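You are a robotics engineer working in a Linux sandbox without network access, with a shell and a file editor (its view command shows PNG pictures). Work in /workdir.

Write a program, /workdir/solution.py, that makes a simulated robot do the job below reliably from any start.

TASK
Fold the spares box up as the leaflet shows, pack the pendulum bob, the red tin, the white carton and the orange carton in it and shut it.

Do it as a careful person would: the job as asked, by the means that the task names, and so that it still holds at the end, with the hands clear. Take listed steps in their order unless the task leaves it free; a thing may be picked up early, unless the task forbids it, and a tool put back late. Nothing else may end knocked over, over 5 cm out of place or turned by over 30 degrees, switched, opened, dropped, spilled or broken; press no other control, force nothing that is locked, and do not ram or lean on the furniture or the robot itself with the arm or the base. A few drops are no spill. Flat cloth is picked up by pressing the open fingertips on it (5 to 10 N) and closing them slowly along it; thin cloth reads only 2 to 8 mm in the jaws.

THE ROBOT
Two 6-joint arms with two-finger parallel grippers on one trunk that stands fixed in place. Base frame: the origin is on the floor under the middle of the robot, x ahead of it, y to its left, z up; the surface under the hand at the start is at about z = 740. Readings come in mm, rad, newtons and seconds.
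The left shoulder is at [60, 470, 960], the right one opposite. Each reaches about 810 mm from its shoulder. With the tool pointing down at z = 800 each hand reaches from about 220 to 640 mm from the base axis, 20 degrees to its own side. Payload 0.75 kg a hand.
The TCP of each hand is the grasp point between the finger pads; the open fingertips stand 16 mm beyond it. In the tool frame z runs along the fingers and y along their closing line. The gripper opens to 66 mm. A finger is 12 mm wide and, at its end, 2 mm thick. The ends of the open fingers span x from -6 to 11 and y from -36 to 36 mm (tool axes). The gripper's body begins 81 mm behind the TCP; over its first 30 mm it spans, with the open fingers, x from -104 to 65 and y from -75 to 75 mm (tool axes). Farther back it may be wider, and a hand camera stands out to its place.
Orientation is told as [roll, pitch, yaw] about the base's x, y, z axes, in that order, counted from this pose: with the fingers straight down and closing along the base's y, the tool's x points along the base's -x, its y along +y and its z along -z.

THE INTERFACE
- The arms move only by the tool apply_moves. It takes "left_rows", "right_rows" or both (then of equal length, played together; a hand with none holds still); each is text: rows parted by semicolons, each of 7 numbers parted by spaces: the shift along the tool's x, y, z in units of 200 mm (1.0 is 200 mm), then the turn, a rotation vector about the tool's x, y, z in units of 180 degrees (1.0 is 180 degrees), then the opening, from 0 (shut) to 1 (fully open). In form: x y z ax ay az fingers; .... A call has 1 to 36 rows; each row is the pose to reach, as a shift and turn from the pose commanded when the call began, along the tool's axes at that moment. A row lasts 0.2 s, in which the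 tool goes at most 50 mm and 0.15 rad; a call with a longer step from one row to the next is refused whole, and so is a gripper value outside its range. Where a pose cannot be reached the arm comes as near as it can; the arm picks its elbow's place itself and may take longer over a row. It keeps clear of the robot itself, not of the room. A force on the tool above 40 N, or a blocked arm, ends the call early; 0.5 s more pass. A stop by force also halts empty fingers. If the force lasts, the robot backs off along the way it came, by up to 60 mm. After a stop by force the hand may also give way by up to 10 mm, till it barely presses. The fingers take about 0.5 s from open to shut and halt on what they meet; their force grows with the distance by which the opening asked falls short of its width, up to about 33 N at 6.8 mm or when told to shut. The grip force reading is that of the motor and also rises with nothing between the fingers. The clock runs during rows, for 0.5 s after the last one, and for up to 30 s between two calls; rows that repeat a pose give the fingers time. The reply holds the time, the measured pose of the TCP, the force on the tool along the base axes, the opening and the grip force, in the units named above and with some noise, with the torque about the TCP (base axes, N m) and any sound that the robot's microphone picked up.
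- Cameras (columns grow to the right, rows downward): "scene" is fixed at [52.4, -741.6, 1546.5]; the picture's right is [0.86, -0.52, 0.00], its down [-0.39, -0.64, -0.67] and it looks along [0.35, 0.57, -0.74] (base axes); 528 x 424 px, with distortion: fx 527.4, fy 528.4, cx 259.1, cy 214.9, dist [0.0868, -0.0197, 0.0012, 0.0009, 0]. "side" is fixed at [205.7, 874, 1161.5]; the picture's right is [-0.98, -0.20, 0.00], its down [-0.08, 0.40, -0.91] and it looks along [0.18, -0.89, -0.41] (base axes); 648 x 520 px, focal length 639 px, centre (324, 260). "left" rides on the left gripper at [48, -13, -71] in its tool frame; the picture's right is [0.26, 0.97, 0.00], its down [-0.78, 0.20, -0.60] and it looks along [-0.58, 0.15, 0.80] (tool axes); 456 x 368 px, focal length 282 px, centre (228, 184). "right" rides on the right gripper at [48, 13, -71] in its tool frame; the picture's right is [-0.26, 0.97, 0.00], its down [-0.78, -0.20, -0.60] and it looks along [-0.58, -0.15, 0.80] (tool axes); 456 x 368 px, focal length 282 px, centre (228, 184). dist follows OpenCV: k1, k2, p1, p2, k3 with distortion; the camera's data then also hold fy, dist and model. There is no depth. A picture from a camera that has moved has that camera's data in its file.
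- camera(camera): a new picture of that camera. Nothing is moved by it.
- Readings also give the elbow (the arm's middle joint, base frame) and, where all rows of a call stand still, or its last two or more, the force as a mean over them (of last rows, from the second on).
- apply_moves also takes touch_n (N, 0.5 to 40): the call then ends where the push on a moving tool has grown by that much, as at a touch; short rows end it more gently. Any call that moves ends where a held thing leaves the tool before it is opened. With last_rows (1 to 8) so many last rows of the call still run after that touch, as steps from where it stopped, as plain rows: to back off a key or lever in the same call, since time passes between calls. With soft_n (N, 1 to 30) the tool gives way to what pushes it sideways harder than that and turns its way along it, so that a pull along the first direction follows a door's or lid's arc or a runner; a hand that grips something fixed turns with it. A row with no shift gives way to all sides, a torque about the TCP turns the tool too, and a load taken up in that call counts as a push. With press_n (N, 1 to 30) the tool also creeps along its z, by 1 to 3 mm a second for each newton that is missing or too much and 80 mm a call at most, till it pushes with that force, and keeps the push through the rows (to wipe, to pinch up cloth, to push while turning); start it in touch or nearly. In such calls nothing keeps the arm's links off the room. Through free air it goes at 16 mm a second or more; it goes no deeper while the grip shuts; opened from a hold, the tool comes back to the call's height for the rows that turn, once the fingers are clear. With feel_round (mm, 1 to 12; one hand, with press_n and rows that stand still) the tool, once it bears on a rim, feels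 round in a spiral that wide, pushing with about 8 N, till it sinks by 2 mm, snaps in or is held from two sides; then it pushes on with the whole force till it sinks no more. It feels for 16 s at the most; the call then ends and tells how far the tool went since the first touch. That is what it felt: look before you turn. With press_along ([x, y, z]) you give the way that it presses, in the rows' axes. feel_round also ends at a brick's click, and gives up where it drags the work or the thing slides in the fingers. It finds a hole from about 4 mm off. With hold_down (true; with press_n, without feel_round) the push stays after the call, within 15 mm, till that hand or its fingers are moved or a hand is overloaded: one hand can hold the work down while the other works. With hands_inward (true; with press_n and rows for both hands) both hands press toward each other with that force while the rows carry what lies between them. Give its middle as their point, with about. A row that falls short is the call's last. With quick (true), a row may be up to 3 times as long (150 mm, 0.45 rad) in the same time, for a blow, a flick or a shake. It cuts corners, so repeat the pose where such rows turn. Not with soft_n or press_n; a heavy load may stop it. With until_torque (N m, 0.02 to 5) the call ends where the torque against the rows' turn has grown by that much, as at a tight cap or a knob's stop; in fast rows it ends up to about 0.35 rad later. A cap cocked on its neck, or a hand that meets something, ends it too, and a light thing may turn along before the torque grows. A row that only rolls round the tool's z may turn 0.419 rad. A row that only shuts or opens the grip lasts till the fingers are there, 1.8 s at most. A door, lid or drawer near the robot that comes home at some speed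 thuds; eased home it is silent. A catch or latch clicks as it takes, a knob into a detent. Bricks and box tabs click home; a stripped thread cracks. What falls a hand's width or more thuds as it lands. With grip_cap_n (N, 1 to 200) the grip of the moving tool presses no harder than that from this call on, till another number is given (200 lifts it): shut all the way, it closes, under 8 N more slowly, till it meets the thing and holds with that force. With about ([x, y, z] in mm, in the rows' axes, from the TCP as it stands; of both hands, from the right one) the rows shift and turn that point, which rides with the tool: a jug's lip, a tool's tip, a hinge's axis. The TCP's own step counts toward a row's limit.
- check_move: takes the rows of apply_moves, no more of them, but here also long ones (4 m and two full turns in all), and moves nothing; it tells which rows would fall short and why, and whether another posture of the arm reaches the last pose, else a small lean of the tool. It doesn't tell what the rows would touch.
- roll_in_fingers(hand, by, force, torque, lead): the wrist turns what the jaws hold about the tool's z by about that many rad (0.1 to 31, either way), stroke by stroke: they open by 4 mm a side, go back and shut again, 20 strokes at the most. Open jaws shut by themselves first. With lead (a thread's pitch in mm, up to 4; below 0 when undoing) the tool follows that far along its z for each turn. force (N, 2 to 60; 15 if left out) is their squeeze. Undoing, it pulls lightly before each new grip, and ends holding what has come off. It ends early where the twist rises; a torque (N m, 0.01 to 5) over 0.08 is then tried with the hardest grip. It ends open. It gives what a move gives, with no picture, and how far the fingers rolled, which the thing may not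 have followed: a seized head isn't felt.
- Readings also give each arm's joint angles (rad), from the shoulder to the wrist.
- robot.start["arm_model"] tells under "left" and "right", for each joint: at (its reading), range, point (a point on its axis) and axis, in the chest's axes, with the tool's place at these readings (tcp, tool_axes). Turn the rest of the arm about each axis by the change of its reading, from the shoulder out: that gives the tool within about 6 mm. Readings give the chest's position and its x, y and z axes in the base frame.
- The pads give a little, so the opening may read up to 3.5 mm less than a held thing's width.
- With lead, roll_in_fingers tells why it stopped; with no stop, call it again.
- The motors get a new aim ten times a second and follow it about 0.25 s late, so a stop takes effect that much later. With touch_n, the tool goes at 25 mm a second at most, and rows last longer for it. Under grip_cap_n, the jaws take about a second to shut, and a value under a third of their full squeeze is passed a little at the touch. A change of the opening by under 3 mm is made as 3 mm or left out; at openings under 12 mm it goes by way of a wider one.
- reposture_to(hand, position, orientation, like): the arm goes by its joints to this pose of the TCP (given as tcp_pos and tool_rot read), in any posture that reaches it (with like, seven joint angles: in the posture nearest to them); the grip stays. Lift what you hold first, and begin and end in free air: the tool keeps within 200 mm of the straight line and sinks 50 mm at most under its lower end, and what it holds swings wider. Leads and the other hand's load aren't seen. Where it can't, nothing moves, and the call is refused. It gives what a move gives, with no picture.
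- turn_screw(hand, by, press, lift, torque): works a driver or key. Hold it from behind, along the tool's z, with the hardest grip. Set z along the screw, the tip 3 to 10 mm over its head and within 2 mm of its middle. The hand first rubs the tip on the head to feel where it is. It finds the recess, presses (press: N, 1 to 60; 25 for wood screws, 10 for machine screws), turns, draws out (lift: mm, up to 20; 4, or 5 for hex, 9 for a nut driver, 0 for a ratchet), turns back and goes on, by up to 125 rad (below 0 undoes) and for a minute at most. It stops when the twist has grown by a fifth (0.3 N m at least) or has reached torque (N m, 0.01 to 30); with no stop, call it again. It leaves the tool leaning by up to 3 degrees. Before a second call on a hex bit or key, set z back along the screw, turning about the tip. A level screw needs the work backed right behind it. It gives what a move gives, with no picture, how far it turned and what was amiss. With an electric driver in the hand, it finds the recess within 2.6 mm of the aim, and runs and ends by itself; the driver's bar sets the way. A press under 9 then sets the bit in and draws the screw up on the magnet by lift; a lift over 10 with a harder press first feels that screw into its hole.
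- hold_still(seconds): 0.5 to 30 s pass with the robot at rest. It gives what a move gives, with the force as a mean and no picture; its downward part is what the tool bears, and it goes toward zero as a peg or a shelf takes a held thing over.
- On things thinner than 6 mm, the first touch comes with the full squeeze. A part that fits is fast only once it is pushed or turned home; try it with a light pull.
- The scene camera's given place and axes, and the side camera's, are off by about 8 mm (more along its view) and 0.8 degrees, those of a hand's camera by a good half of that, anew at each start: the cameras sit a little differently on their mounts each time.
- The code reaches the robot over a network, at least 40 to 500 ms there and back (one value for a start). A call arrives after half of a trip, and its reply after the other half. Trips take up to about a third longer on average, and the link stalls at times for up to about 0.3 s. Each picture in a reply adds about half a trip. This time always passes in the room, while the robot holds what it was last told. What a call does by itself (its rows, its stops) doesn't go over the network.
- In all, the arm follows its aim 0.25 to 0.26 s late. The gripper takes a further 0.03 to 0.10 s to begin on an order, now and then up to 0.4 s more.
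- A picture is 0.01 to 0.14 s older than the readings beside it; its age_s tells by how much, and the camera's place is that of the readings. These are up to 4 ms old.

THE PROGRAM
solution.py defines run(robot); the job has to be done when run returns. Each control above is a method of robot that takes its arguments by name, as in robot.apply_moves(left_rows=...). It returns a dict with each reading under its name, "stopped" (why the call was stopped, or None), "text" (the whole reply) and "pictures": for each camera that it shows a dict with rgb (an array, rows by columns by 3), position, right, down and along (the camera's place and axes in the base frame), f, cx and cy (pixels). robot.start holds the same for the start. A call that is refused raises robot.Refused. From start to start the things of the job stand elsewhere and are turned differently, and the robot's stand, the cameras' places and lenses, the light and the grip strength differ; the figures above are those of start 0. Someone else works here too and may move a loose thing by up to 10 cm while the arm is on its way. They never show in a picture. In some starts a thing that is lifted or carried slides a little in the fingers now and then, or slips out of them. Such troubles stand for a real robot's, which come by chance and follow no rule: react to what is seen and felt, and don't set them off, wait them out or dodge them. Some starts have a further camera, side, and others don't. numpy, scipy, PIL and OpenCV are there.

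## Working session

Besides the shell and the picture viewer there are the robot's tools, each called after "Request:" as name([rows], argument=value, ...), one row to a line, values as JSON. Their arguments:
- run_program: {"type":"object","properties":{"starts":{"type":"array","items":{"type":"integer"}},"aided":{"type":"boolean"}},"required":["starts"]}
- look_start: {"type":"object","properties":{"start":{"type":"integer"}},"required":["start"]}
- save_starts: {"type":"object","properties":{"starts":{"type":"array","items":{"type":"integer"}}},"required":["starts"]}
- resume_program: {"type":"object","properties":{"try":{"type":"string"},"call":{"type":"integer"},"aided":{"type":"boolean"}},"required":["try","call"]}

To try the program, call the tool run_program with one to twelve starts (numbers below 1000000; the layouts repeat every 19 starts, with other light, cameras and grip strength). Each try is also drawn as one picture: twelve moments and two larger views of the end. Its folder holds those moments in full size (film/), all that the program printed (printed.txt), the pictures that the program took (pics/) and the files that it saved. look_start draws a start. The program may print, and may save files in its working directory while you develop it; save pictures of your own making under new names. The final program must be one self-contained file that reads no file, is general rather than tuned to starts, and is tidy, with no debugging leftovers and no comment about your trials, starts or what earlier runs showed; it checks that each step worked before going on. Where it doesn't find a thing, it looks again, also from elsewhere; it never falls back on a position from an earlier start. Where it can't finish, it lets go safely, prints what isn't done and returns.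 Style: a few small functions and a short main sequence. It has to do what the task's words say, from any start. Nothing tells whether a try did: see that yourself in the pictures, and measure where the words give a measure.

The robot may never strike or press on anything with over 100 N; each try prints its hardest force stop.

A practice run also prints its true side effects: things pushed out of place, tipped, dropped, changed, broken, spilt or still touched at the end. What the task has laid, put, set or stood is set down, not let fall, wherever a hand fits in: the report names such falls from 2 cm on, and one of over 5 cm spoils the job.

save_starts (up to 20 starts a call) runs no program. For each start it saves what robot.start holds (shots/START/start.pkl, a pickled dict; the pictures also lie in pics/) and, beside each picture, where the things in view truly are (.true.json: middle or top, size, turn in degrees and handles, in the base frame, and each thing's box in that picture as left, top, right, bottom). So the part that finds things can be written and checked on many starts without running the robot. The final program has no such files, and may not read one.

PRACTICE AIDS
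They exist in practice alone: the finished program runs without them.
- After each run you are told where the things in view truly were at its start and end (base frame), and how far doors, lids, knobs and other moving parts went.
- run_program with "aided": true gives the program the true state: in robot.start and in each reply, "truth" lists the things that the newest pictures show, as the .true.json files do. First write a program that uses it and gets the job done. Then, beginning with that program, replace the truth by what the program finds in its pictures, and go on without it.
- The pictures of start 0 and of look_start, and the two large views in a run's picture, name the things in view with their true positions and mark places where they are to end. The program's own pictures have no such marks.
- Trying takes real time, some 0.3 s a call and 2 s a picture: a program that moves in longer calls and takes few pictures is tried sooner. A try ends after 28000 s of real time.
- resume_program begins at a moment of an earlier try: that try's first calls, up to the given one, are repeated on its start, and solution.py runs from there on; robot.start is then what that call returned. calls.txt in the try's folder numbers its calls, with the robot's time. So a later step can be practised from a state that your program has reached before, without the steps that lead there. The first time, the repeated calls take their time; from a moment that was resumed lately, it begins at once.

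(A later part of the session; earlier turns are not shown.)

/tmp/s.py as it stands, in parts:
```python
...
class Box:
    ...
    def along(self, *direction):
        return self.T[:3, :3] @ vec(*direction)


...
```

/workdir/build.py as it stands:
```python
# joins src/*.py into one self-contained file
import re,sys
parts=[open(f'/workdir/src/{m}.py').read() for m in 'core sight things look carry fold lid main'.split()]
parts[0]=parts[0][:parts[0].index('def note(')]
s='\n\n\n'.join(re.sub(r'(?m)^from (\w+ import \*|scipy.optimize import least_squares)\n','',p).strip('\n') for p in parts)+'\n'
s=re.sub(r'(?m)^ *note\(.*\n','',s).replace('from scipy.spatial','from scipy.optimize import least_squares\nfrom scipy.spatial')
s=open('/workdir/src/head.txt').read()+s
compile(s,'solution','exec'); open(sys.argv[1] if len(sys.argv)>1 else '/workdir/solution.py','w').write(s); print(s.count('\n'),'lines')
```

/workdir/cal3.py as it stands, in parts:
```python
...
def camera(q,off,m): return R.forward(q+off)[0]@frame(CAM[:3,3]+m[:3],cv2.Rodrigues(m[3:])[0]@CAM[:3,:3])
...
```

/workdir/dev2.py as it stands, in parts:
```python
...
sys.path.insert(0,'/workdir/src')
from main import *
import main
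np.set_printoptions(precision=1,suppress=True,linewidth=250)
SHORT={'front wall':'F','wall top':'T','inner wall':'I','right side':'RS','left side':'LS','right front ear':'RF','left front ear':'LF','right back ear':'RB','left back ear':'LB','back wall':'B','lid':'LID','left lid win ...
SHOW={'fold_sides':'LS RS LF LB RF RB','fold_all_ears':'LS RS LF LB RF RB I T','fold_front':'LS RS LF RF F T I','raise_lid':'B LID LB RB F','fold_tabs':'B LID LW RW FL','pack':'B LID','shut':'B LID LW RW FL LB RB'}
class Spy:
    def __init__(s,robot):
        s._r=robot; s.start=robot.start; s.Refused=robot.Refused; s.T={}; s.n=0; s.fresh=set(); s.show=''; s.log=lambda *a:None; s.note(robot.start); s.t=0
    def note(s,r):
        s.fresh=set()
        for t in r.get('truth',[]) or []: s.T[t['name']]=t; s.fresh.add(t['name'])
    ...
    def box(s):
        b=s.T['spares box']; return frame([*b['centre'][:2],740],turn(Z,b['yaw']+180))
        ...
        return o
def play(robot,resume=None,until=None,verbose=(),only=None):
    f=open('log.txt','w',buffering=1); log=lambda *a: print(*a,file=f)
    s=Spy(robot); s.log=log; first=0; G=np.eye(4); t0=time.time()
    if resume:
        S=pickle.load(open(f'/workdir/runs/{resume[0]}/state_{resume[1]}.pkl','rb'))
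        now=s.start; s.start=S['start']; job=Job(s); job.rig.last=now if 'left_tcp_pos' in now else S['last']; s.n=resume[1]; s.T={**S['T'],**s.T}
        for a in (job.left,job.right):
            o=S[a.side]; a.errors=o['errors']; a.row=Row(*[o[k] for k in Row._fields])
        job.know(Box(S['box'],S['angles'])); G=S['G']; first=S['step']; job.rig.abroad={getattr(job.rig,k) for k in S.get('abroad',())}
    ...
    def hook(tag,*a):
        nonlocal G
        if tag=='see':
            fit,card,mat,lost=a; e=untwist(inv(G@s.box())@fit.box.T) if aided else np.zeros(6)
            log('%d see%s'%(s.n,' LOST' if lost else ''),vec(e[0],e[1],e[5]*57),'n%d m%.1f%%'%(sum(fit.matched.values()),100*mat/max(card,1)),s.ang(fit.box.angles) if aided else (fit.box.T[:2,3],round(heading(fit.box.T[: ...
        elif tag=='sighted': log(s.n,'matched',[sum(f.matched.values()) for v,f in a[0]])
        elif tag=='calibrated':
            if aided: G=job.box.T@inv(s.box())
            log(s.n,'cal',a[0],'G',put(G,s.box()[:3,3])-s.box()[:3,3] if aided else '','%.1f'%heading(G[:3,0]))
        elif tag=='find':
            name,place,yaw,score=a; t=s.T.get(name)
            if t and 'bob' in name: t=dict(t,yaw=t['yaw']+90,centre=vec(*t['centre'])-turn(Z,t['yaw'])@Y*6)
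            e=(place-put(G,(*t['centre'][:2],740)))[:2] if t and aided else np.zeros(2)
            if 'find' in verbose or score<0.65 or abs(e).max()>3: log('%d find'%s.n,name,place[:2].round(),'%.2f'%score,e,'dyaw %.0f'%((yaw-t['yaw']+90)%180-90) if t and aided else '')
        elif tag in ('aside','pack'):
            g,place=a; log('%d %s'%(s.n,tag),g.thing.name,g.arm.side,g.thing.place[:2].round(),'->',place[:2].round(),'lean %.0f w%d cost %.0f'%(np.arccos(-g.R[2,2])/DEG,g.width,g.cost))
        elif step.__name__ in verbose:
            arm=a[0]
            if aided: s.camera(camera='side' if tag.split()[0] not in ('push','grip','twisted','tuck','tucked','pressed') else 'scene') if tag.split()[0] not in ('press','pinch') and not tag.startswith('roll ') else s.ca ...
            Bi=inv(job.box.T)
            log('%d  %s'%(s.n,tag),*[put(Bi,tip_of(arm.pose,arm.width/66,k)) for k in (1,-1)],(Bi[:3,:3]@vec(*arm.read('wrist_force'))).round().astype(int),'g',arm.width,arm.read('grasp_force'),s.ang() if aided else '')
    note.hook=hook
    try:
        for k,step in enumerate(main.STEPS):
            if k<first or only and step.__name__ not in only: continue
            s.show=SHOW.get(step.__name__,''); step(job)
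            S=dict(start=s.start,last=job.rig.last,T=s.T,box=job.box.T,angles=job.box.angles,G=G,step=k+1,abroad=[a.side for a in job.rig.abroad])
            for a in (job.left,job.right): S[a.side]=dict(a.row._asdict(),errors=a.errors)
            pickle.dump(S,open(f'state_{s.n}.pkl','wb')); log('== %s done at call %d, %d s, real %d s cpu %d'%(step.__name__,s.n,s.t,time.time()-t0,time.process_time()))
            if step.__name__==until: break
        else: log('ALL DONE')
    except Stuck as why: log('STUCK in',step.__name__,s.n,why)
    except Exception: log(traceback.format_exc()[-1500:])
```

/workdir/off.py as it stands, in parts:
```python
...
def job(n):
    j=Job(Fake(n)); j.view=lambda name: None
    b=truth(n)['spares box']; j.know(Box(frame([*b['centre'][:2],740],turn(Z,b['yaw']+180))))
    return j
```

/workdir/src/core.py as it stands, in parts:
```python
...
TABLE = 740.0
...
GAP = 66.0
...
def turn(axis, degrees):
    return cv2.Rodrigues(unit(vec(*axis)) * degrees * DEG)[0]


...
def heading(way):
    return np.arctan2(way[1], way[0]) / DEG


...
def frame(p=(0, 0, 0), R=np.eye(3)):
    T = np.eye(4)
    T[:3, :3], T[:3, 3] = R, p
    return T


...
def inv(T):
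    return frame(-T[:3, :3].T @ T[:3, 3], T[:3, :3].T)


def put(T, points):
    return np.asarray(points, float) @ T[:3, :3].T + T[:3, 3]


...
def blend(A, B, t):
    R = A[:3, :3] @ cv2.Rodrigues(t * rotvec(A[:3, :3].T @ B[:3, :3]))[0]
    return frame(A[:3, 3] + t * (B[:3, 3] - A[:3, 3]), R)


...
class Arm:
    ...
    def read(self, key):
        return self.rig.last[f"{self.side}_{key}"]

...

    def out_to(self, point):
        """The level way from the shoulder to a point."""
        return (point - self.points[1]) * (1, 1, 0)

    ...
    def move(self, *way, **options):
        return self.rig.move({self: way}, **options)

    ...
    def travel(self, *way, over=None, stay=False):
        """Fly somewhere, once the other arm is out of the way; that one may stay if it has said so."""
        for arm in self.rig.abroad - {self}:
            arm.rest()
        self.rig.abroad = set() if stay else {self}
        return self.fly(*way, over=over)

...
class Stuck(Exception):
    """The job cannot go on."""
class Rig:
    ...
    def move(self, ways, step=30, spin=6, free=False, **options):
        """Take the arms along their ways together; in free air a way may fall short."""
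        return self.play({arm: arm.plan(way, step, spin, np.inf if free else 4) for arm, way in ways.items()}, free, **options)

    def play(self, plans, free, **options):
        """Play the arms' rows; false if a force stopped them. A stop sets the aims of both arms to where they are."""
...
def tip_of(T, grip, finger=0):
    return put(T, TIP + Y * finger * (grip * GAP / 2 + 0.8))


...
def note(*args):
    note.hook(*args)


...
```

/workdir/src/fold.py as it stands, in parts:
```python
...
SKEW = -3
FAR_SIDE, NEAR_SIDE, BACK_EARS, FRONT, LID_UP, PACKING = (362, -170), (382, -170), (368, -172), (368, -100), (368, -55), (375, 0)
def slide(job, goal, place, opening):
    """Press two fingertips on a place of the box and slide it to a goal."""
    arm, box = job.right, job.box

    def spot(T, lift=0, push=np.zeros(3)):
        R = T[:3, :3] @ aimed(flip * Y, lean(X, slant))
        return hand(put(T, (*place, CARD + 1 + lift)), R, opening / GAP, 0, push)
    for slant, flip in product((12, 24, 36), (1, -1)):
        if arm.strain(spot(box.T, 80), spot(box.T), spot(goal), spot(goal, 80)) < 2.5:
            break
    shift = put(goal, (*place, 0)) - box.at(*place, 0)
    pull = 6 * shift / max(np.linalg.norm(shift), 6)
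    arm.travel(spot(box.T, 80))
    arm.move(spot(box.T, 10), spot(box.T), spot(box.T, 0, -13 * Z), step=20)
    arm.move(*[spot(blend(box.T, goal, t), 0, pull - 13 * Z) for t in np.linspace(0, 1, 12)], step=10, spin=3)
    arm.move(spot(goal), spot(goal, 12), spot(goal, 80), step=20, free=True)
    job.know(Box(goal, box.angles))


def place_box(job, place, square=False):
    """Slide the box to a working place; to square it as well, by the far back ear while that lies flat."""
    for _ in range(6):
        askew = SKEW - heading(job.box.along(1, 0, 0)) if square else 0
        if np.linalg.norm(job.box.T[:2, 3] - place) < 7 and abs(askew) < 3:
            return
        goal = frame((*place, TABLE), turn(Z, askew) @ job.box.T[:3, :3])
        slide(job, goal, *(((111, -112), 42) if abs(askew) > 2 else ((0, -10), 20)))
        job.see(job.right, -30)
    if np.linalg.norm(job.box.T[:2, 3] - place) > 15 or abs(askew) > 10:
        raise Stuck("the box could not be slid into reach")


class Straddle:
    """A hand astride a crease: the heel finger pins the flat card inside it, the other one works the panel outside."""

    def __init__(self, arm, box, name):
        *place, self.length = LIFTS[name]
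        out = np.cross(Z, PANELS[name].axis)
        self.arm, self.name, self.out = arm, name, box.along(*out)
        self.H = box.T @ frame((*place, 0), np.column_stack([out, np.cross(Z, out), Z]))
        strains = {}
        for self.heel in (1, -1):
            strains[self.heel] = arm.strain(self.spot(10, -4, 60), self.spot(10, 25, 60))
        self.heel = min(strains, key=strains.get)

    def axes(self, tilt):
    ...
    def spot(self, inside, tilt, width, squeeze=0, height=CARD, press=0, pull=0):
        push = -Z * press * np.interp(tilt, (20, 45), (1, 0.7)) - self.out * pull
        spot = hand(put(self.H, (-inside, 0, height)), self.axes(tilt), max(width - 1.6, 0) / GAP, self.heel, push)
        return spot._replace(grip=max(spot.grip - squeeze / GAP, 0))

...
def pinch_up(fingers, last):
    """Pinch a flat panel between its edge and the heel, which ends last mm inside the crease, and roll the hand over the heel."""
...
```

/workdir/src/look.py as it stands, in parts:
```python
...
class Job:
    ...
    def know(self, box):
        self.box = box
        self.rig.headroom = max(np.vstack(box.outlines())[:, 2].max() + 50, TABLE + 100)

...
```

```bash
cd /workdir; ls old/v1; grep -n -A48 '^class Straddle' old/v1/work.py | head -90; grep -l 'roll 45' runs/*/*.txt | xargs
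```

```text
aid.py
core.py
look.py
sight.py
work.py
19:class Straddle:
20-    """A hand astride a crease: the heel finger pins the flat card inside it, the other one works the panel outside."""
21-
22-    def __init__(self, arm, box, name):
23-        *place, self.length = LIFTS[name]
24-        out = np.cross(Z, PANELS[name].axis)
25-        self.arm, self.name, self.out = arm, name, box.along(*out)
26-        self.H = box.T @ frame((*place, 0), np.column_stack([out, np.cross(Z, out), Z]))
27-        twists = {}
28-        for self.heel in (1, -1):
29-            postures = [arm.posture(self.spot(10, tilt, 60).T) for tilt in (-4, 25)]
30-            twists[self.heel] = max(9 if q is None else abs(q[5]) for q in postures)
31-        self.heel = min(twists, key=twists.get)
32-
33-    def axes(self, tilt):
34-        return aimed(-self.heel * self.out, lean(self.out, tilt))
35-
36-    def spot(self, inside, tilt, width, squeeze=0, height=CARD, press=0, pull=0):
37-        push = -Z * press * np.interp(tilt, (20, 45), (1, 0.7)) - self.out * pull
38-        spot = hand(put(self.H, (-inside, 0, height)), self.axes(tilt), max(width - 1.6, 0) / GAP, self.heel, push)
39-        return spot._replace(grip=max(spot.grip - squeeze / GAP, 0))
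40-
41-    def edge(self, inside, angle):
42-        """How far the panel's edge is from the heel, and at what tilt."""
43-        c, s = cos_sin(angle)
44-        x, z = inside + self.length * c + 1.5 * s, self.length * s - 1.5 * c - 1.5
45-        return np.hypot(x, z), np.arctan2(z, x) / DEG
46-
47-    def set_down(self, inside, tilt, width):
48-        self.arm.travel(self.spot(inside, tilt, width, height=75))
49-        return self.arm.move(*[self.spot(inside, tilt, width, 0, *down) for down in ((12, 0), (CARD, 0), (CARD, 14))], step=14)
50-
51-    def let_go(self, inside, tilt):
52-        width, grip = self.arm.read("grip_width") + 1.6, self.arm.grip
53-        up = self.spot(inside + 4, tilt, WIDEST, height=9)
54-        self.arm.move(self.spot(inside, tilt, width)._replace(grip=grip), self.spot(inside, tilt, width, height=6)._replace(grip=grip),
55-                      up, up, step=8)
56-        note(self, "open")
57-        self.arm.move(up._replace(T=frame(Z * 55) @ up.T @ frame(-Z * 25)), free=True)
58-
59-
60-def pinch_up(fingers, angles=(5, 11, 18, 26, 35, 45), pull=2, last=7):
61-    """Pinch a flat panel between its edge and the heel, and roll the hand over the heel."""
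62-    arm, length = fingers.arm, fingers.length
63-    first = min(WIDEST - length - 4, 16)
64-    fingers.set_down(first, -4, first + length + 4)
65-    note(fingers, "press")
66-    arm.move(*[fingers.spot(first + (last - first) * t, -4 + 1.5 * t, length + (first + 4) * (1 - t) + last * t, 4 * t, press=18, pull=pull * t)
67-               for t in np.linspace(0.2, 1, 5)])
```

```bash
cd /workdir && cat > ed.py <<'EOF'
def sub(f,*pairs):
    f=f if '/' in f or f.startswith('dev') else 'src/'+f
    s=open('/workdir/'+f).read()
    for a,b in pairs:
        assert a in s,(f,a)
        s=s.replace(a,b)
    open('/workdir/'+f,'w').write(s)
def between(f,a,b,new):
    f=f if '/' in f or f.startswith('dev') else 'src/'+f
    s=open('/workdir/'+f).read(); i=s.index(a); j=s.index(b,i+1) if b else len(s)
    open('/workdir/'+f,'w').write(s[:i]+new+s[j:])
EOF
python3 - <<'EOF'
from ed import *
between('fold.py',"    shift = put(goal","class Straddle",'''    arm.travel(spot(box.T, 80))
    arm.move(spot(box.T, 10), spot(box.T), spot(box.T, 0, -13 * Z), step=20)
    on_box, aim, onward = put(inv(box.T), arm.tip()), box.T, goal
    for _ in range(3):
        short = (put(goal, on_box) - arm.tip()) * (1, 1, 0)
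        note("slide", arm)
        if aim is not box.T:
            if np.linalg.norm(short) < 4:
                break
            onward = frame(short * min(1, 15 / np.linalg.norm(short))) @ aim
        pull = 5 * short / max(np.linalg.norm(short), 5)
        arm.move(*[spot(blend(aim, onward, t), 0, pull - 13 * Z) for t in np.linspace(0.1, 1, 10)], step=10, spin=3)
        aim = onward
    note("slid", arm)
    aim = frame((arm.tip() - put(goal, on_box)) * (1, 1, 0)) @ goal
    arm.move(spot(aim, 0, -13 * Z), spot(aim), spot(aim, 12), spot(aim, 80), step=20, free=True)
    job.know(Box(aim, box.angles))


def place_box(job, place, square=False):
    """Slide the box to a working place; to square it as well, by the far back ear while that lies flat."""
    for _ in range(6):
        askew = SKEW - heading(job.box.along(1, 0, 0)) if square else 0
        if np.linalg.norm(job.box.T[:2, 3] - place) < 12 and abs(askew) < 4:
            return
        goal = frame((*place, TABLE), turn(Z, askew) @ job.box.T[:3, :3])
        slide(job, goal, *(((111, -112), 42) if abs(askew) >= 4 else ((0, -10), 20)))
        job.see(job.right, -30)
    if np.linalg.norm(job.box.T[:2, 3] - place) > 20 or abs(askew) > 10:
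        raise Stuck("the box could not be slid into reach")


''')
sub('core.py',("    def out_to(self",'''    def tip(self, finger=0):
        return tip_of(self.pose, self.width / GAP, finger)

    def out_to(self'''))
sub('dev2.py',("def play(robot,resume=None,until=None,verbose=(),only=None):","def play(robot,resume=None,until=None,verbose=(),only=None,steps=None):\n    if steps:\n        import exp; main.STEPS=[getattr(exp,k) for k in steps]"),
("s.show=SHOW.get(step.__name__,'')","s.show=SHOW.get(step.__name__,getattr(step,'show',''))"),
("if aided: s.camera(camera='side' if tag.split()[0] not in ('push','grip','twisted','tuck','tucked','pressed') else 'scene') if tag.split()[0] not in ('press','pinch') and not tag.startswith('roll ') else s.camera(camera=arm.side)",
"if aided: s.camera(camera='scene' if tag.split()[0] in ('push','grip','twisted','tuck','tucked','pressed') else arm.side)"),
("*[put(Bi,tip_of(arm.pose,arm.width/66,k)) for k in (1,-1)]","*[put(Bi,arm.tip(k)) for k in (1,-1)]"))
open('/workdir/exp.py','w').write('''from main import *
def pinches(job):
    job.see(job.right, -30)
    place_box(job, FAR_SIDE, square=True)
    for name,place,last,v in (("left side",FAR_SIDE,7,-20),("right side",NEAR_SIDE,7,-20),("inner wall",BACK_EARS,4,60)):
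        place_box(job, place)
        pinch_up(Straddle(job.right, job.box, name), last)
        job.see(job.right, v, {name: (0, 20, 44)})
pinches.show='LS RS I T'
''')
EOF
./go.sh "steps=('calibrate_arms','pinches'),verbose=('pinches',)"
```

```text
(no output)
```

Request:
run_program(starts=[5,12,10,1], aided=true)

```text
start 5: the program ran to its end; ended at 211 s after 131 calls; force stops 1, the hardest at 40 N; side effects: none; picture: runs/087_start5/film.png
truly, at the start (base frame, mm): spares box middle [405.0, -245.0, 741.0], turned 160.0 degrees; pendulum bob middle [571.0, 120.0, 749.0], turned 107.0 degrees; spares box inside top [404.0, -247.0, 743.0], turned 160.0 degrees; red tin middle [412.0, 6.0, 749.0], turned 73.0 degrees; white carton middle [256.0, 392.0, 749.0], turned 94.0 degrees; orange carton middle [501.0, 24.0, 750.0], turned -166.0 degrees; spares box right side middle [300.0, -208.0, 741.0], turned to 0.0 degrees (shut 90.0, open 0.0); spares box right front ear middle [338.0, -102.0, 741.0], turned to -0.0 degrees (shut 90.0, open 0.0); spares box front wall middle [442.0, -140.0, 741.0], turned to -0.0 degrees (shut 90.0, open 0.0); pendulum spider middle [452.0, 280.0, 765.0], turned -92.0 degrees; spares box wall top middle [452.0, -114.0, 741.0], turned to -0.0 degrees (shut 90.0, open 0.0); spares box right back ear middle [263.0, -312.0, 741.0], turned to 0.0 degrees (shut 90.0, open 0.0); spares box inner wall middle [461.0, -88.0, 741.0], turned to 0.0 degrees (shut 90.0, open 0.0); spares box back wall middle [368.0, -350.0, 741.0], turned to -0.0 degrees (shut 90.0, open 0.0); spares box left side middle [510.0, -282.0, 741.0], turned to 0.0 degrees (shut 90.0, open 0.0); spares box left front ear middle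 [547.0, -176.0, 741.0], turned to -0.0 degrees (shut 90.0, open 0.0)
truly, at the end (base frame, mm): spares box middle [381.0, -173.0, 742.0], turned 176.0 degrees; pendulum bob middle [571.0, 120.0, 749.0], turned 107.0 degrees; spares box inside top [381.0, -175.0, 743.0], turned 176.0 degrees; red tin middle [415.0, 59.0, 749.0], turned 96.0 degrees; white carton middle [256.0, 392.0, 749.0], turned 94.0 degrees; orange carton middle [511.0, 31.0, 750.0], turned -164.0 degrees; spares box right side middle [270.0, -165.0, 742.0], turned to 0.1 degrees (shut 90.0, open 0.0); pendulum spider middle [452.0, 280.0, 765.0], turned -92.0 degrees; spares box back wall middle [373.0, -284.0, 742.0], turned to -0.0 degrees (shut 90.0, open 0.0); spares box front wall middle [389.0, -62.0, 742.0], turned to 0.0 degrees (shut 90.0, open 0.0); spares box right back ear middle [263.0, -276.0, 742.0], turned to 0.2 degrees (shut 90.0, open 0.0); spares box left side middle [492.0, -181.0, 744.0], turned to 5.6 degrees (shut 90.0, open 0.0); spares box right front ear middle [278.0, -53.0, 742.0], turned to 0.2 degrees (shut 90.0, open 0.0); spares box wall top middle [391.0, -34.0, 742.0], turned to 0.1 degrees (shut 90.0, open 0.0); spares box inner wall middle [393.0, -7.0, 742.0], turned to 0.0 degrees (shut 90.0, open 0.0); spares box left back ear middle [484.0, -291.0, 744.0], turned to 0.1 degrees (shut 90.0, open 0.0)
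truly, parts that move: spares box right side turns from 90 (shut) to 0 (open) degrees: 0 at the start, 0 to 10.3 on the way, 0.1 at the end; spares box right front ear turns from 90 (shut) to 0 (open) degrees: -0 at the start, -0 to 0.2 on the way, 0.2 at the end; spares box front wall turns from 90 (shut) to 0 (open) degrees: -0 at the start, -0.1 to 0.5 on the way, 0 at the end; spares box wall top turns from 90 (shut) to 0 (open) degrees: -0 at the start, -0 to 0.2 on the way, 0.1 at the end; spares box right back ear turns from 90 (shut) to 0 (open) degrees: 0 at the start, 0 to 0.2 on the way, 0.2 at the end; spares box inner wall turns from 90 (shut) to 0 (open) degrees: 0 at the start, 0 to 0.1 on the way, 0 at the end; spares box back wall turns from 90 (shut) to 0 (open) degrees: -0 at the start, -0 to 0.1 on the way, -0 at the end; spares box left side turns from 90 (shut) to 0 (open) degrees: 0 at the start, 0 to 23.2 on the way, 5.6 at the end

start 12: the program ran to its end; ended at 227 s after 148 calls; force stops 0; side effects: none; picture: runs/087_start12/film.png
truly, at the start (base frame, mm): spares box middle [488.0, -257.0, 741.0], turned 170.0 degrees; pendulum bob middle [566.0, 93.0, 749.0], turned -121.0 degrees; spares box inside top [487.0, -259.0, 743.0], turned 170.0 degrees; red tin middle [328.0, 61.0, 749.0], turned 9.0 degrees; white carton middle [455.0, 196.0, 749.0], turned 66.0 degrees; orange carton middle [589.0, -19.0, 750.0], turned 165.0 degrees; pendulum spider middle [502.0, 280.0, 765.0], turned -92.0 degrees; spares box right front ear middle [398.0, -128.0, 741.0], turned to -0.0 degrees (shut 90.0, open 0.0); spares box right side middle [378.0, -238.0, 741.0], turned to 0.0 degrees (shut 90.0, open 0.0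); spares box front wall middle [507.0, -148.0, 741.0], turned to -0.0 degrees (shut 90.0, open 0.0); spares box wall top middle [512.0, -120.0, 741.0], turned to -0.0 degrees (shut 90.0, open 0.0); spares box inner wall middle [516.0, -93.0, 741.0], turned to 0.0 degrees (shut 90.0, open 0.0); spares box right back ear middle [359.0, -347.0, 741.0], turned to 0.0 degrees (shut 90.0, open 0.0); spares box back wall middle [469.0, -367.0, 741.0], turned to -0.0 degrees (shut 90.0, open 0.0); spares box left front ear middle [616.0, -166.0, 741.0], turned to -0.0 degrees (shut 90.0, open 0.0); gilt bezel ring middle [670.0, 345.0, 748.0], turned -90.0 degrees
truly, at the end (base frame, mm): spares box middle [370.0, -181.0, 742.0], turned 174.0 degrees; pendulum bob middle [566.0, 93.0, 749.0], turned -121.0 degrees; spares box inside top [369.0, -182.0, 743.0], turned 174.0 degrees; red tin middle [328.0, 61.0, 749.0], turned 9.0 degrees; white carton middle [455.0, 196.0, 749.0], turned 66.0 degrees; orange carton middle [589.0, -19.0, 750.0], turned 165.0 degrees; spares box right side middle [259.0, -168.0, 743.0], turned to 3.8 degrees (shut 90.0, open 0.0); spares box front wall middle [382.0, -70.0, 742.0], turned to -0.1 degrees (shut 90.0, open 0.0); spares box back wall middle [357.0, -291.0, 742.0], turned to 0.0 degrees (shut 90.0, open 0.0); spares box right back ear middle [247.0, -278.0, 743.0], turned to 0.3 degrees (shut 90.0, open 0.0); spares box right front ear middle [272.0, -57.0, 743.0], turned to 0.1 degrees (shut 90.0, open 0.0); spares box wall top middle [385.0, -42.0, 742.0], turned to 0.1 degrees (shut 90.0, open 0.0); spares box left side middle [480.0, -193.0, 742.0], turned to 0.5 degrees (shut 90.0, open 0.0); spares box inner wall middle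 [388.0, -16.0, 747.0], turned to 12.1 degrees (shut 90.0, open 0.0); pendulum spider middle [502.0, 280.0, 765.0], turned -92.0 degrees; spares box left back ear middle [468.0, -303.0, 742.0], turned to 0.3 degrees (shut 90.0, open 0.0)
truly, parts that move: spares box right front ear turns from 90 (shut) to 0 (open) degrees: -0 at the start, -0 to 0.2 on the way, 0.1 at the end; spares box right side turns from 90 (shut) to 0 (open) degrees: 0 at the start, 0 to 20.2 on the way, 3.8 at the end; spares box front wall turns from 90 (shut) to 0 (open) degrees: -0 at the start, -0.2 to 0.5 on the way, -0.1 at the end; spares box wall top turns from 90 (shut) to 0 (open) degrees: -0 at the start, -0 to 7.3 on the way, 0.1 at the end; spares box inner wall turns from 90 (shut) to 0 (open) degrees: 0 at the start, 0 to 34.2 on the way, 12.1 at the end; spares box right back ear turns from 90 (shut) to 0 (open) degrees: 0 at the start, 0 to 0.3 on the way, 0.3 at the end; spares box back wall turns from 90 (shut) to 0 (open) degrees: -0 at the start, -0 to 0.3 on the way, 0 at the end; spares box left front ear turns from 90 (shut) to 0 (open) degrees: -0 at the start, -0 to 0.2 on the way, 0.2 at the end

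start 10: the program ran to its end; ended at 252 s after 152 calls; force stops 0; side effects: none; picture: runs/087_start10/film.png
truly, at the start (base frame, mm): spares box middle [401.0, -394.0, 741.0], turned 145.0 degrees; pendulum bob middle [571.0, -166.0, 749.0], turned 122.0 degrees; spares box inside top [400.0, -395.0, 743.0], turned 145.0 degrees; red tin middle [492.0, -25.0, 749.0], turned 122.0 degrees; white carton middle [353.0, 233.0, 749.0], turned 93.0 degrees; orange carton middle [323.0, 72.0, 750.0], turned -86.0 degrees; spares box back wall middle [337.0, -485.0, 741.0], turned to -0.0 degrees (shut 90.0, open 0.0); spares box right side middle [311.0, -330.0, 741.0], turned to 0.0 degrees (shut 90.0, open 0.0); spares box left side middle [492.0, -458.0, 741.0], turned to 0.0 degrees (shut 90.0, open 0.0); spares box right back ear middle [247.0, -420.0, 741.0], turned to 0.0 degrees (shut 90.0, open 0.0); spares box front wall middle [466.0, -303.0, 741.0], turned to -0.0 degrees (shut 90.0, open 0.0); spares box left back ear middle [428.0, -548.0, 741.0], turned to 0.0 degrees (shut 90.0, open 0.0); pendulum spider middle [452.0, 180.0, 765.0], turned -92.0 degrees; spares box wall top middle [482.0, -280.0, 741.0], turned to -0.0 degrees (shut 90.0, open 0.0); spares box right front ear middle [376.0, -238.0, 741.0], turned to -0.0 degrees (shut 90.0, open 0.0); spares box left front ear middle [557.0, -366.0, 741.0], turned to -0.0 degrees (shut 90.0, open 0.0)
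truly, at the end (base frame, mm): spares box middle [372.0, -176.0, 742.0], turned 178.0 degrees; pendulum bob middle [571.0, -166.0, 749.0], turned 122.0 degrees; spares box inside top [372.0, -178.0, 743.0], turned 178.0 degrees; red tin middle [501.0, -1.0, 749.0], turned 120.0 degrees; white carton middle [353.0, 233.0, 749.0], turned 93.0 degrees; orange carton middle [323.0, 72.0, 750.0], turned -86.0 degrees; spares box right side middle [261.0, -172.0, 742.0], turned to 0.1 degrees (shut 90.0, open 0.0); spares box front wall middle [376.0, -65.0, 742.0], turned to -0.1 degrees (shut 90.0, open 0.0); spares box back wall middle [368.0, -288.0, 741.0], turned to 0.0 degrees (shut 90.0, open 0.0); spares box right front ear middle [266.0, -60.0, 742.0], turned to 0.2 degrees (shut 90.0, open 0.0); spares box right back ear middle [257.0, -283.0, 742.0], turned to 0.2 degrees (shut 90.0, open 0.0); spares box wall top middle [377.0, -37.0, 742.0], turned to -0.2 degrees (shut 90.0, open 0.0); hour two tile middle [510.0, 420.0, 745.0], turned -95.0 degrees; spares box left side middle [483.0, -180.0, 742.0], turned to 0.1 degrees (shut 90.0, open 0.0); spares box inner wall middle [378.0, -10.0, 747.0], turned to 12.3 degrees (shut 90.0, open 0.0); spares box left front ear middle [487.0, -68.0, 742.0], turned to 0.2 degrees (shut 90.0, open 0.0)
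truly, parts that move: spares box back wall turns from 90 (shut) to 0 (open) degrees: -0 at the start, -0 to 0.2 on the way, 0 at the end; spares box right side turns from 90 (shut) to 0 (open) degrees: 0 at the start, 0 to 10.4 on the way, 0.1 at the end; spares box left side turns from 90 (shut) to 0 (open) degrees: 0 at the start, 0 to 10.5 on the way, 0.1 at the end; spares box right back ear turns from 90 (shut) to 0 (open) degrees: 0 at the start, 0 to 0.2 on the way, 0.2 at the end; spares box front wall turns from 90 (shut) to 0 (open) degrees: -0 at the start, -0.5 to 0.2 on the way, -0.1 at the end; spares box left back ear turns from 90 (shut) to 0 (open) degrees: 0 at the start, 0 to 0.2 on the way, 0.2 at the end; spares box wall top turns from 90 (shut) to 0 (open) degrees: -0 at the start, -0.2 to 6.5 on the way, -0.2 at the end; spares box right front ear turns from 90 (shut) to 0 (open) degrees: -0 at the start, -0 to 0.2 on the way, 0.2 at the end

start 1: the program ran to its end; ended at 258 s after 148 calls; force stops 0; side effects: none; picture: runs/087_start1/film.png
truly, at the start (base frame, mm): spares box middle [284.0, -177.0, 741.0], turned 170.0 degrees; pendulum bob middle [260.0, 118.0, 749.0], turned 139.0 degrees; spares box inside top [284.0, -179.0, 743.0], turned 170.0 degrees; red tin middle [515.0, 25.0, 749.0], turned 68.0 degrees; white carton middle [407.0, 439.0, 749.0], turned -94.0 degrees; orange carton middle [442.0, 173.0, 750.0], turned 11.0 degrees; pendulum spider middle [402.0, 330.0, 765.0], turned -92.0 degrees; spares box front wall middle [303.0, -68.0, 741.0], turned to -0.0 degrees (shut 90.0, open 0.0); spares box wall top middle [308.0, -40.0, 741.0], turned to -0.0 degrees (shut 90.0, open 0.0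); spares box right front ear middle [194.0, -47.0, 741.0], turned to -0.0 degrees (shut 90.0, open 0.0); spares box inner wall middle [313.0, -13.0, 741.0], turned to -0.0 degrees (shut 90.0, open 0.0); spares box right side middle [174.0, -158.0, 741.0], turned to 0.0 degrees (shut 90.0, open 0.0); spares box left front ear middle [413.0, -86.0, 741.0], turned to -0.0 degrees (shut 90.0, open 0.0); spares box left side middle [393.0, -197.0, 741.0], turned to 0.0 degrees (shut 90.0, open 0.0); spares box back wall middle [264.0, -287.0, 741.0], turned to -0.0 degrees (shut 90.0, open 0.0); spares box right back ear middle [155.0, -267.0, 741.0], turned to 0.0 degrees (shut 90.0, open 0.0)
truly, at the end (base frame, mm): spares box middle [371.0, -176.0, 742.0], turned 177.0 degrees; pendulum bob middle [260.0, 118.0, 749.0], turned 139.0 degrees; spares box inside top [371.0, -178.0, 743.0], turned 177.0 degrees; red tin middle [515.0, 25.0, 749.0], turned 68.0 degrees; white carton middle [407.0, 439.0, 749.0], turned -94.0 degrees; orange carton middle [442.0, 173.0, 750.0], turned 11.0 degrees; pendulum spider middle [402.0, 330.0, 765.0], turned -92.0 degrees; spares box right side middle [260.0, -171.0, 742.0], turned to 0.1 degrees (shut 90.0, open 0.0); spares box front wall middle [376.0, -65.0, 742.0], turned to -0.1 degrees (shut 90.0, open 0.0); spares box back wall middle [366.0, -287.0, 742.0], turned to 0.0 degrees (shut 90.0, open 0.0); spares box right back ear middle [256.0, -282.0, 742.0], turned to 1.0 degrees (shut 90.0, open 0.0); spares box right front ear middle [265.0, -59.0, 742.0], turned to 0.2 degrees (shut 90.0, open 0.0); spares box wall top middle [377.0, -37.0, 742.0], turned to 0.0 degrees (shut 90.0, open 0.0); spares box left side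 middle [482.0, -181.0, 744.0], turned to 6.3 degrees (shut 90.0, open 0.0); spares box inner wall middle [379.0, -10.0, 747.0], turned to 12.3 degrees (shut 90.0, open 0.0); spares box left front ear middle [487.0, -68.0, 744.0], turned to -0.0 degrees (shut 90.0, open 0.0)
truly, parts that move: spares box front wall turns from 90 (shut) to 0 (open) degrees: -0 at the start, -0.2 to 0.2 on the way, -0.1 at the end; spares box wall top turns from 90 (shut) to 0 (open) degrees: -0 at the start, -0.1 to 8.2 on the way, 0 at the end; spares box right front ear turns from 90 (shut) to 0 (open) degrees: -0 at the start, -0 to 0.2 on the way, 0.2 at the end; spares box inner wall turns from 90 (shut) to 0 (open) degrees: -0 at the start, -0 to 33.6 on the way, 12.3 at the end; spares box right side turns from 90 (shut) to 0 (open) degrees: 0 at the start, 0 to 4.6 on the way, 0.1 at the end; spares box left front ear turns from 90 (shut) to 0 (open) degrees: -0 at the start, -0 to -0 on the way, -0 at the end; spares box left side turns from 90 (shut) to 0 (open) degrees: 0 at the start, 0 to 22.9 on the way, 6.3 at the end; spares box back wall turns from 90 (shut) to 0 (open) degrees: -0 at the start, -0 to 0.3 on the way, 0 at the end
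```

```bash
cd /workdir; cat > logs.sh <<'EOF'
#!/bin/bash
# logs.sh [grep args]: logs of the last batch
b=$(ls -d /workdir/runs/* | tail -1 | sed 's/_start.*//')
for d in ${b}_*; do echo "#### $(basename $d) $(stat -c %y $d/start.pkl $d/log.txt | cut -c12-19 | xargs)"; if [ $# -gt 0 ]; then grep -E "$@" $d/log.txt; else cat $d/log.txt; fi | sed -E 's/  +/ /g; s/\[ /[/g; s/ \]/]/g; s/stopped in //; s/; the commanded.*//; s/\(the readings.*//'; done
EOF
chmod +x logs.sh; ./logs.sh -v 'matched|roll (11|26|35)| cal '
```

```text
#### 087_start1 01:42:51 01:46:20
== calibrate_arms done at call 40, 75 s, real 68 s cpu 13
45 see [-0.6 -0.2 0.1] n244 m0.0% box 284 -177 -10 |
48 slide [109.4 -90.8 2.8] [109.4 -133.2 2.9] [0 0 9] g 40.8 0.1 box 284 -177 -10 |
50 slide [195.5 -54.5 2.8] [200.8 -96.6 2.8] [-11 -6 10] g 40.8 0.0 box 345 -176 0 |
51 slid [195.5 -54.5 2.8] [200.8 -96.6 2.8] [-11 -6 10] g 40.8 0.0 box 345 -176 0 |
56 see [-1.3 -1.8 -0.1] n320 m0.1% box 346 -176 0 |
59 slide [-0.2 0.1 3.6] [-0.2 -21. 3.7] [1 1 8] g 19.5 0.1 box 346 -176 0 |
61 slide [15.9 9.5 3.3] [14.8 -11.9 3.3] [-9 -7 7] g 19.8 0.4 box 360 -169 -2 |
62 slid [15.9 9.5 3.3] [14.8 -11.9 3.3] [-9 -7 7] g 19.8 0.4 box 360 -169 -2 |
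67 see [-0.6 -1.2 0.7] n382 m0.1% box 360 -169 -2 |
70 press [76. -29. 3.4] [141.7 -29.2 -0.9] [2 2 12] g 64.2 0.1 box 360 -169 -2 |
72 pinch [82. -29.4 2.7] [137.2 -29.1 0.4] [10 6 12] g 53.6 5.1 box 360 -169 -2 |
74 roll 5 [83.4 -29.6 2.2] [136. -29.5 3.6] [11 6 11] g 51.0 7.2 box 359 -169 -2 | LS=5
78 roll 18 [83.6 -29.9 2.5] [132.9 -30. 13.5] [12 7 9] g 48.9 8.5 box 358 -169 -2 | LS=16
88 see [-0.4 -1.8 0.3] n365 m0.0% box 353 -169 -2 | LS=6
91 slide [-0. -0.8 3.9] [-0.2 -22.4 3.9] [-2 -4 8] g 20.0 0.1 box 353 -169 -2 | LS=6
93 slide [28.2 1.2 3.1] [28.1 -20.4 3.2] [-9 -6 10] g 20.0 0.1 box 378 -167 -3 | LS=6
94 slid [28.2 1.2 3.1] [28.1 -20.4 3.2] [-9 -6 10] g 20.0 0.1 box 378 -167 -3 | LS=6
99 see [-0.9 -0.9 0.4] n345 m0.1% box 378 -167 -3 | LS=6
102 press [-140.2 -31.3 -0.9] [-72.9 -31.1 3.7] [-1 0 13] g 65.8 0.0 box 378 -167 -3 | LS=6
104 pinch [-136.1 -31.1 0.2] [-82.6 -31. 2.2] [-4 -2 11] g 52.0 2.5 box 377 -167 -3 | LS=6
106 roll 5 [-135.3 -30.6 4.1] [-82. -30.6 2.5] [-4 -2 13] g 51.7 9.1 box 377 -167 -3 | RS=5 LS=6
114 see [0.4 -0.6 -0.] n320 m0.1% box 380 -168 -3 | LS=6
117 slide [0.6 -2.1 2.9] [0.4 -23.2 3.] [2 2 10] g 19.5 0.2 box 381 -168 -3 | LS=6
119 slide [-9.5 -5.1 2.9] [-9.8 -26.5 2.9] [11 7 10] g 19.8 0.1 box 372 -170 -3 | LS=6
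120 slid [-9.5 -5.1 2.9] [-9.8 -26.5 2.9] [11 7 10] g 19.8 0.1 box 372 -170 -3 | LS=6
125 see [-0.8 -0.9 0.4] n378 m0.1% box 372 -170 -3 | LS=6
128 press [1.5 194.5 0.8] [1.6 129. 4.6] [-4 -6 15] g 64.0 0.0 box 372 -170 -3 | LS=6
130 pinch [1.5 190.6 0.4] [1.6 138.3 2.5] [6 11 15] g 50.7 10.8 box 372 -169 -3 | LS=6
132 roll 5 [2.1 188.2 4.3] [2.2 140.8 3.] [4 9 14] g 45.8 7.1 box 372 -171 -3 | I=5 LS=6
136 roll 18 [1.9 185.9 13.1] [1.9 140.1 2.4] [5 10 12] g 45.5 7.0 box 372 -171 -3 | T=4 I=13 LS=6
142 roll 45 [0.7 176.7 32.6] [1.3 140.5 3.8] [3 7 9] g 44.7 4.9 box 372 -172 -2 | T=8 I=34 LS=6
148 see [1. -0.1 0.7] n317 m0.1% box 371 -176 -3 | I=12(-3) LS=6
== pinches done at call 148, 257 s, real 208 s cpu 17
ALL DONE
#### 087_start10 01:42:50 01:46:24
== calibrate_arms done at call 40, 72 s, real 69 s cpu 14
45 see [0.4 -0.2 0.] n384 m0.1% box 401 -394 -35 |
48 slide [109.2 -90. 4.] [109. -132.5 4.1] [-1 -1 14] g 40.9 0.0 box 401 -394 -35 |
50 slide [-13.2 142.4 4.6] [9.5 105. 4.9] [2 -9 14] g 42.1 0.1 box 371 -190 -2 |
52 slide [-20.1 145.1 3.6] [2.4 107.7 3.8] [9 2 12] g 42.1 0.0 box 368 -183 -2 |
53 slid [-20.1 145.1 3.6] [2.4 107.7 3.8] [9 2 12] g 42.1 0.0 box 368 -183 -2 |
58 see [-2.6 -0.7 0.5] n377 m0.1% box 369 -184 -2 |
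61 slide [-2.2 -0.3 3.8] [-2.2 -21.4 3.8] [-1 -2 17] g 19.5 0.1 box 369 -184 -2 |
63 slide [-4.6 12.4 4.4] [-5.2 -8.8 4.4] [-3 -12 16] g 19.6 0.3 box 366 -172 -3 |
65 slide [-6.5 14.6 4.4] [-7.2 -6.6 4.4] [2 -9 13] g 19.6 0.1 box 364 -170 -3 |
66 slid [-6.5 14.6 4.4] [-7.2 -6.6 4.4] [2 -9 13] g 19.6 0.1 box 364 -169 -3 |
71 see [-2.3 -1.1 0.1] n404 m0.1% box 365 -167 -3 |
74 press [73.4 -31.3 4.8] [138.6 -31.4 0.2] [-5 -3 18] g 63.8 0.1 box 365 -167 -3 |
76 pinch [83.4 -31.4 3.3] [137.8 -31.7 1.] [8 4 15] g 52.9 5.0 box 366 -167 -3 |
78 roll 5 [83.4 -31.4 2.6] [137.6 -31.6 3.8] [10 5 14] g 52.6 11.7 box 366 -167 -3 | LS=4
82 roll 18 [86.1 -31.3 2.7] [130.2 -31.2 12.6] [9 6 12] g 43.6 0.1 box 363 -167 -3 |
88 see [-1.8 -0.2 0.5] n329 m0.1% box 351 -167 -3 |
91 slide [-0.2 0.6 4.4] [-0.3 -20.9 4.4] [-4 -7 14] g 19.9 0.1 box 351 -167 -3 |
93 slide [27.8 1.6 4.2] [28.1 -19.9 4.2] [-11 -7 12] g 19.9 0.0 box 379 -167 -3 |
94 slid [27.8 1.6 4.2] [28.1 -19.9 4.2] [-11 -7 12] g 19.9 0.0 box 379 -167 -3 |
99 see [-2. -1.5 0.3] n385 m0.1% box 379 -167 -3 |
102 press [-140.1 -30.4 0.4] [-72.7 -30.4 5.] [-2 -4 22] g 66.0 0.0 box 379 -167 -3 |
104 pinch [-137.1 -30.6 0.8] [-83. -30.4 3.2] [-5 -5 16] g 52.6 4.3 box 378 -167 -3 |
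106 roll 5 [-136.9 -30.9 3.9] [-82.9 -30.7 2.7] [-6 -5 19] g 52.4 12.0 box 378 -167 -3 | RS=5
110 roll 18 [-129.9 -30.6 12.7] [-86.3 -30.2 2.9] [-7 -5 17] g 43.0 0.0 box 380 -167 -3 |
116 see [-2. -1. 0.3] n378 m0.1% box 386 -167 -2 | RS=0(+4)
119 slide [0.1 2.1 4.2] [0.2 -19.9 4.2] [-1 -1 16] g 20.4 0.1 box 386 -167 -2 |
121 slide [-13.4 -3.6 4.] [-13.7 -25.4 4.] [12 7 11] g 20.2 0.0 box 373 -171 -2 |
123 slide [-14. -2.7 4.7] [-14.3 -24.7 4.5] [11 2 13] g 20.4 0.0 box 372 -171 -2 |
124 slid [-14. -2.7 4.7] [-14.3 -24.7 4.5] [11 2 13] g 20.4 0.0 box 372 -171 -2 |
129 see [-2.5 0.8 0.3] n407 m0.1% box 373 -171 -2 | RS=0(+3)
132 press [1.4 193.5 0.5] [1.9 127.8 4.8] [4 5 17] g 64.2 0.0 box 373 -171 -2 |
134 pinch [1.9 189.5 0.7] [1.7 136.6 3.1] [3 8 15] g 51.4 14.3 box 373 -169 -2 |
136 roll 5 [1.7 189.3 4.2] [1.6 136.8 3.] [6 11 15] g 50.9 23.2 box 373 -169 -2 | I=4
140 roll 18 [1.6 185.2 14.6] [1.4 138.9 3.9] [6 11 13] g 45.9 11.7 box 373 -172 -2 | T=3 I=12
146 roll 45 [1.6 174.3 32.1] [1.8 138.3 3.7] [4 5 10] g 44.2 8.6 box 373 -172 -2 | T=6 I=34
152 see [-1.6 0. 0.2] n298 m0.1% box 372 -176 -2 | I=12
== pinches done at call 152, 251 s, real 213 s cpu 18
ALL DONE
#### 087_start12 01:42:50 01:46:01
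== calibrate_arms done at call 40, 68 s, real 66 s cpu 14
45 see [0.1 -0.6 0.] n331 m0.1% box 488 -257 -10 |
48 slide [109.3 -89.9 4.8] [109.5 -133.5 5.] [4 0 12] g 42.0 0.1 box 488 -257 -10 |
50 slide [-20.6 -21.6 4.6] [-15.5 -64.3 5.] [13 2 10] g 41.4 0.0 box 384 -178 -8 |
52 slide [-25.1 -14.9 4.6] [-19.7 -57.5 4.9] [4 -4 8] g 41.4 0.0 box 379 -171 -7 |
53 slid [-25.1 -14.9 4.6] [-19.7 -57.5 4.9] [4 -4 8] g 41.4 0.0 box 379 -171 -7 |
58 see [0.2 -0.1 -0.4] n280 m0.0% box 379 -171 -7 |
61 slide [0.1 0.5 4.7] [0.1 -21.1 4.6] [1 0 11] g 20.0 0.1 box 379 -171 -7 |
63 slide [-17.9 -5.2 4.4] [-16.6 -26.8 4.5] [10 7 10] g 20.0 0.0 box 364 -173 -6 |
64 slid [-17.9 -5.2 4.4] [-16.6 -26.8 4.5] [10 7 10] g 20.0 0.0 box 364 -173 -6 |
69 see [-0.7 0.2 -0.5] n253 m0.1% box 364 -173 -6 |
72 press [78.5 -28.9 4.2] [144. -29. 0.6] [2 2 15] g 64.0 0.1 box 364 -173 -6 |
74 pinch [83.7 -29.8 3.4] [138.7 -29.6 1.3] [8 4 15] g 53.5 6.4 box 366 -173 -6 |
76 roll 5 [83.4 -29.7 3.5] [138.2 -29.4 5.1] [7 4 14] g 53.2 10.7 box 366 -173 -6 | LS=5
84 see [-0.6 0.6 -0.3] n255 m0.1% box 361 -173 -6 | LS=0
87 slide [0.3 2.2 4.6] [0.4 -19.4 4.6] [2 3 16] g 20.0 0.3 box 361 -173 -6 |
89 slide [16.4 3.7 5.1] [16.5 -17.9 5.] [-11 -7 13] g 20.0 0.0 box 377 -172 -6 |
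90 slid [16.4 3.7 5.1] [16.5 -17.9 5.] [-11 -7 13] g 20.0 0.0 box 377 -172 -6 |
95 see [-0.1 0.4 -0.4] n279 m0.0% box 377 -172 -6 |
98 press [-139. -32. -1.6] [-71.6 -32.2 3.2] [-3 -3 15] g 66.0 0.1 box 377 -172 -6 |
100 pinch [-134.4 -31.5 0.6] [-75.8 -31.6 3.4] [-1 -2 14] g 57.0 13.8 box 378 -173 -6 | RS=2
102 roll 5 [-134.6 -31.6 4.7] [-76.2 -31.6 3.7] [-4 -6 16] g 56.8 12.3 box 378 -173 -6 | RS=7
106 roll 18 [-132.5 -31.5 15.7] [-76.1 -31.6 3.5] [-6 -6 17] g 56.1 10.8 box 378 -173 -6 | RS=20
114 see [-0.4 0.5 0.2] n277 m0.1% box 384 -173 -7 | RS=4(+4)
117 slide [-0.6 0.6 4.6] [-0.6 -20.8 4.6] [-1 -1 13] g 19.8 0.2 box 384 -173 -7 | RS=4
119 slide [-16. -4.5 4.5] [-16.2 -25.9 4.4] [12 7 10] g 19.8 0.1 box 370 -175 -6 | RS=4
120 slid [-16. -4.5 4.5] [-16.2 -25.9 4.4] [12 7 10] g 19.8 0.1 box 370 -175 -6 | RS=4
125 see [-0.5 -0.1 -0.5] n261 m0.1% box 370 -175 -6 | RS=4(+3)
128 press [-0.4 191.7 0.3] [0.6 126.9 5.] [-4 -7 18] g 63.4 0.0 box 370 -175 -6 | RS=4
130 pinch [-0.1 189.2 0.6] [0.2 136.8 3.1] [7 15 15] g 50.8 10.2 box 370 -175 -6 | RS=4
132 roll 5 [-0.9 187.6 3.9] [-0.6 139.1 3.] [7 13 17] g 46.9 8.2 box 370 -176 -6 | I=5 RS=4
136 roll 18 [0.2 184.5 14.1] [0.4 139.9 3.9] [5 10 12] g 44.2 10.1 box 370 -178 -6 | T=4 I=13 RS=4
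142 roll 45 [-0.6 174.7 32.5] [-0. 138.7 4.2] [5 6 9] g 44.2 10.8 box 370 -178 -6 | T=7 I=34 RS=4
148 see [-1.1 1.2 -0.3] n191 m0.1% box 370 -181 -6 | I=12 RS=4(+3)
== pinches done at call 148, 227 s, real 190 s cpu 19
ALL DONE
#### 087_start5 01:42:48 01:45:44
== calibrate_arms done at call 40, 70 s, real 68 s cpu 14
45 see [-0.7 0.1 0.1] n426 m0.1% box 405 -245 -20 |
48 slide [110. -91.2 4.3] [110.1 -133.4 4.6] [0 -1 14] g 40.6 0.1 box 406 -245 -19 |
50 slide [77.6 0.4 5.1] [89.6 -42. 5.1] [-3 -12 16] g 42.5 0.1 box 377 -178 -4 |
52 slide [73.5 1.9 4.3] [85.3 -40.6 4.5] [4 -6 9] g 42.5 0.1 box 374 -175 -4 |
53 slid [73.5 1.9 4.3] [85.3 -40.6 4.5] [4 -6 9] g 42.5 0.1 box 374 -175 -4 |
58 see [-0.2 0.5 -0.] n425 m0.0% box 374 -175 -4 |
61 press [73.6 -30.7 5.] [139.7 -30.8 0.1] [-5 -3 17] g 64.7 0.0 box 374 -175 -4 |
63 pinch [83.4 -30.1 3.7] [137.5 -30.1 1.2] [11 6 12] g 52.6 6.0 box 375 -175 -4 |
65 roll 5 [84.3 -30.6 3.] [135.8 -30.5 4.] [10 6 11] g 49.9 7.0 box 374 -175 -4 | LS=5
69 roll 18 [85.1 -31.1 3.8] [133.5 -31. 14.6] [10 7 11] g 48.0 7.9 box 373 -175 -4 | LS=16
79 see [0.3 0.4 -0.5] n385 m0.0% box 367 -174 -4 | LS=6
82 slide [1. 0.8 4.3] [1. -20.7 4.3] [-1 0 13] g 19.9 0.0 box 367 -174 -4 | LS=6
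84 slide [18.8 5.9 4.5] [19. -15.6 4.5] [-12 -9 14] g 19.9 0.0 box 384 -170 -4 | LS=6
85 slid [18.8 5.9 4.5] [19. -15.6 4.5] [-12 -9 14] g 19.9 0.0 box 384 -170 -4 | LS=6
90 see [-0.6 0.2 -0.6] n413 m0.0% box 384 -170 -4 | LS=6
93 press [-139.7 -30.2 -0.1] [-72.4 -30.4 4.5] [-3 -7 21] g 65.9 0.0 box 384 -170 -4 | LS=6
95 pinch [-135.8 -29.1 1.4] [-82. -29.1 3.8] [-6 -4 14] g 52.3 5.6 box 383 -170 -4 | LS=6
97 roll 5 [-135.9 -29.7 4.6] [-82.4 -29.8 3.1] [-6 -5 16] g 51.9 11.8 box 383 -170 -4 | RS=5 LS=6
101 roll 18 [-131.7 -30. 13.5] [-87.9 -29.9 3.3] [-7 -7 16] g 43.3 0.0 box 386 -171 -4 | LS=6
107 see [-0.6 0.6 -0.5] n401 m0.0% box 391 -170 -4 | LS=6
110 slide [-0.5 -2.5 4.5] [-0.6 -23.6 4.6] [-7 -9 18] g 19.5 0.0 box 391 -170 -4 | LS=6
112 slide [-11.7 -5.3 4.3] [-12.3 -26.4 4.4] [11 7 10] g 19.5 0.1 box 381 -171 -4 | LS=6
113 slid [-11.7 -5.3 4.3] [-12.3 -26.4 4.4] [11 7 10] g 19.5 0.1 box 381 -171 -4 | LS=6
118 see [-0.4 0.5 -0.4] n429 m0.0% box 382 -171 -4 | LS=6
121 press [5.1 198.5 18.8] [5.3 132.5 20.9] [4 8 30] g 64.4 0.0 box 382 -171 -4 | LS=6
!! 122 STOP row 5 (right hand): the force on the tool passed its limit at 40 N 
123 pinch [1.7 184.9 3.2] [1.9 138.2 5.1] [1 2 1] g 45.2 0.1 box 382 -171 -4 | LS=6
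125 roll 5 [2.4 184.8 4.3] [2.5 138. 3.3] [8 13 14] g 45.2 0.0 box 382 -171 -4 | LS=6
131 see [0.5 1.2 -0.3] n327 m0.1% box 381 -173 -4 | I=0(-3) LS=6
== pinches done at call 131, 211 s, real 176 s cpu 18
ALL DONE
```

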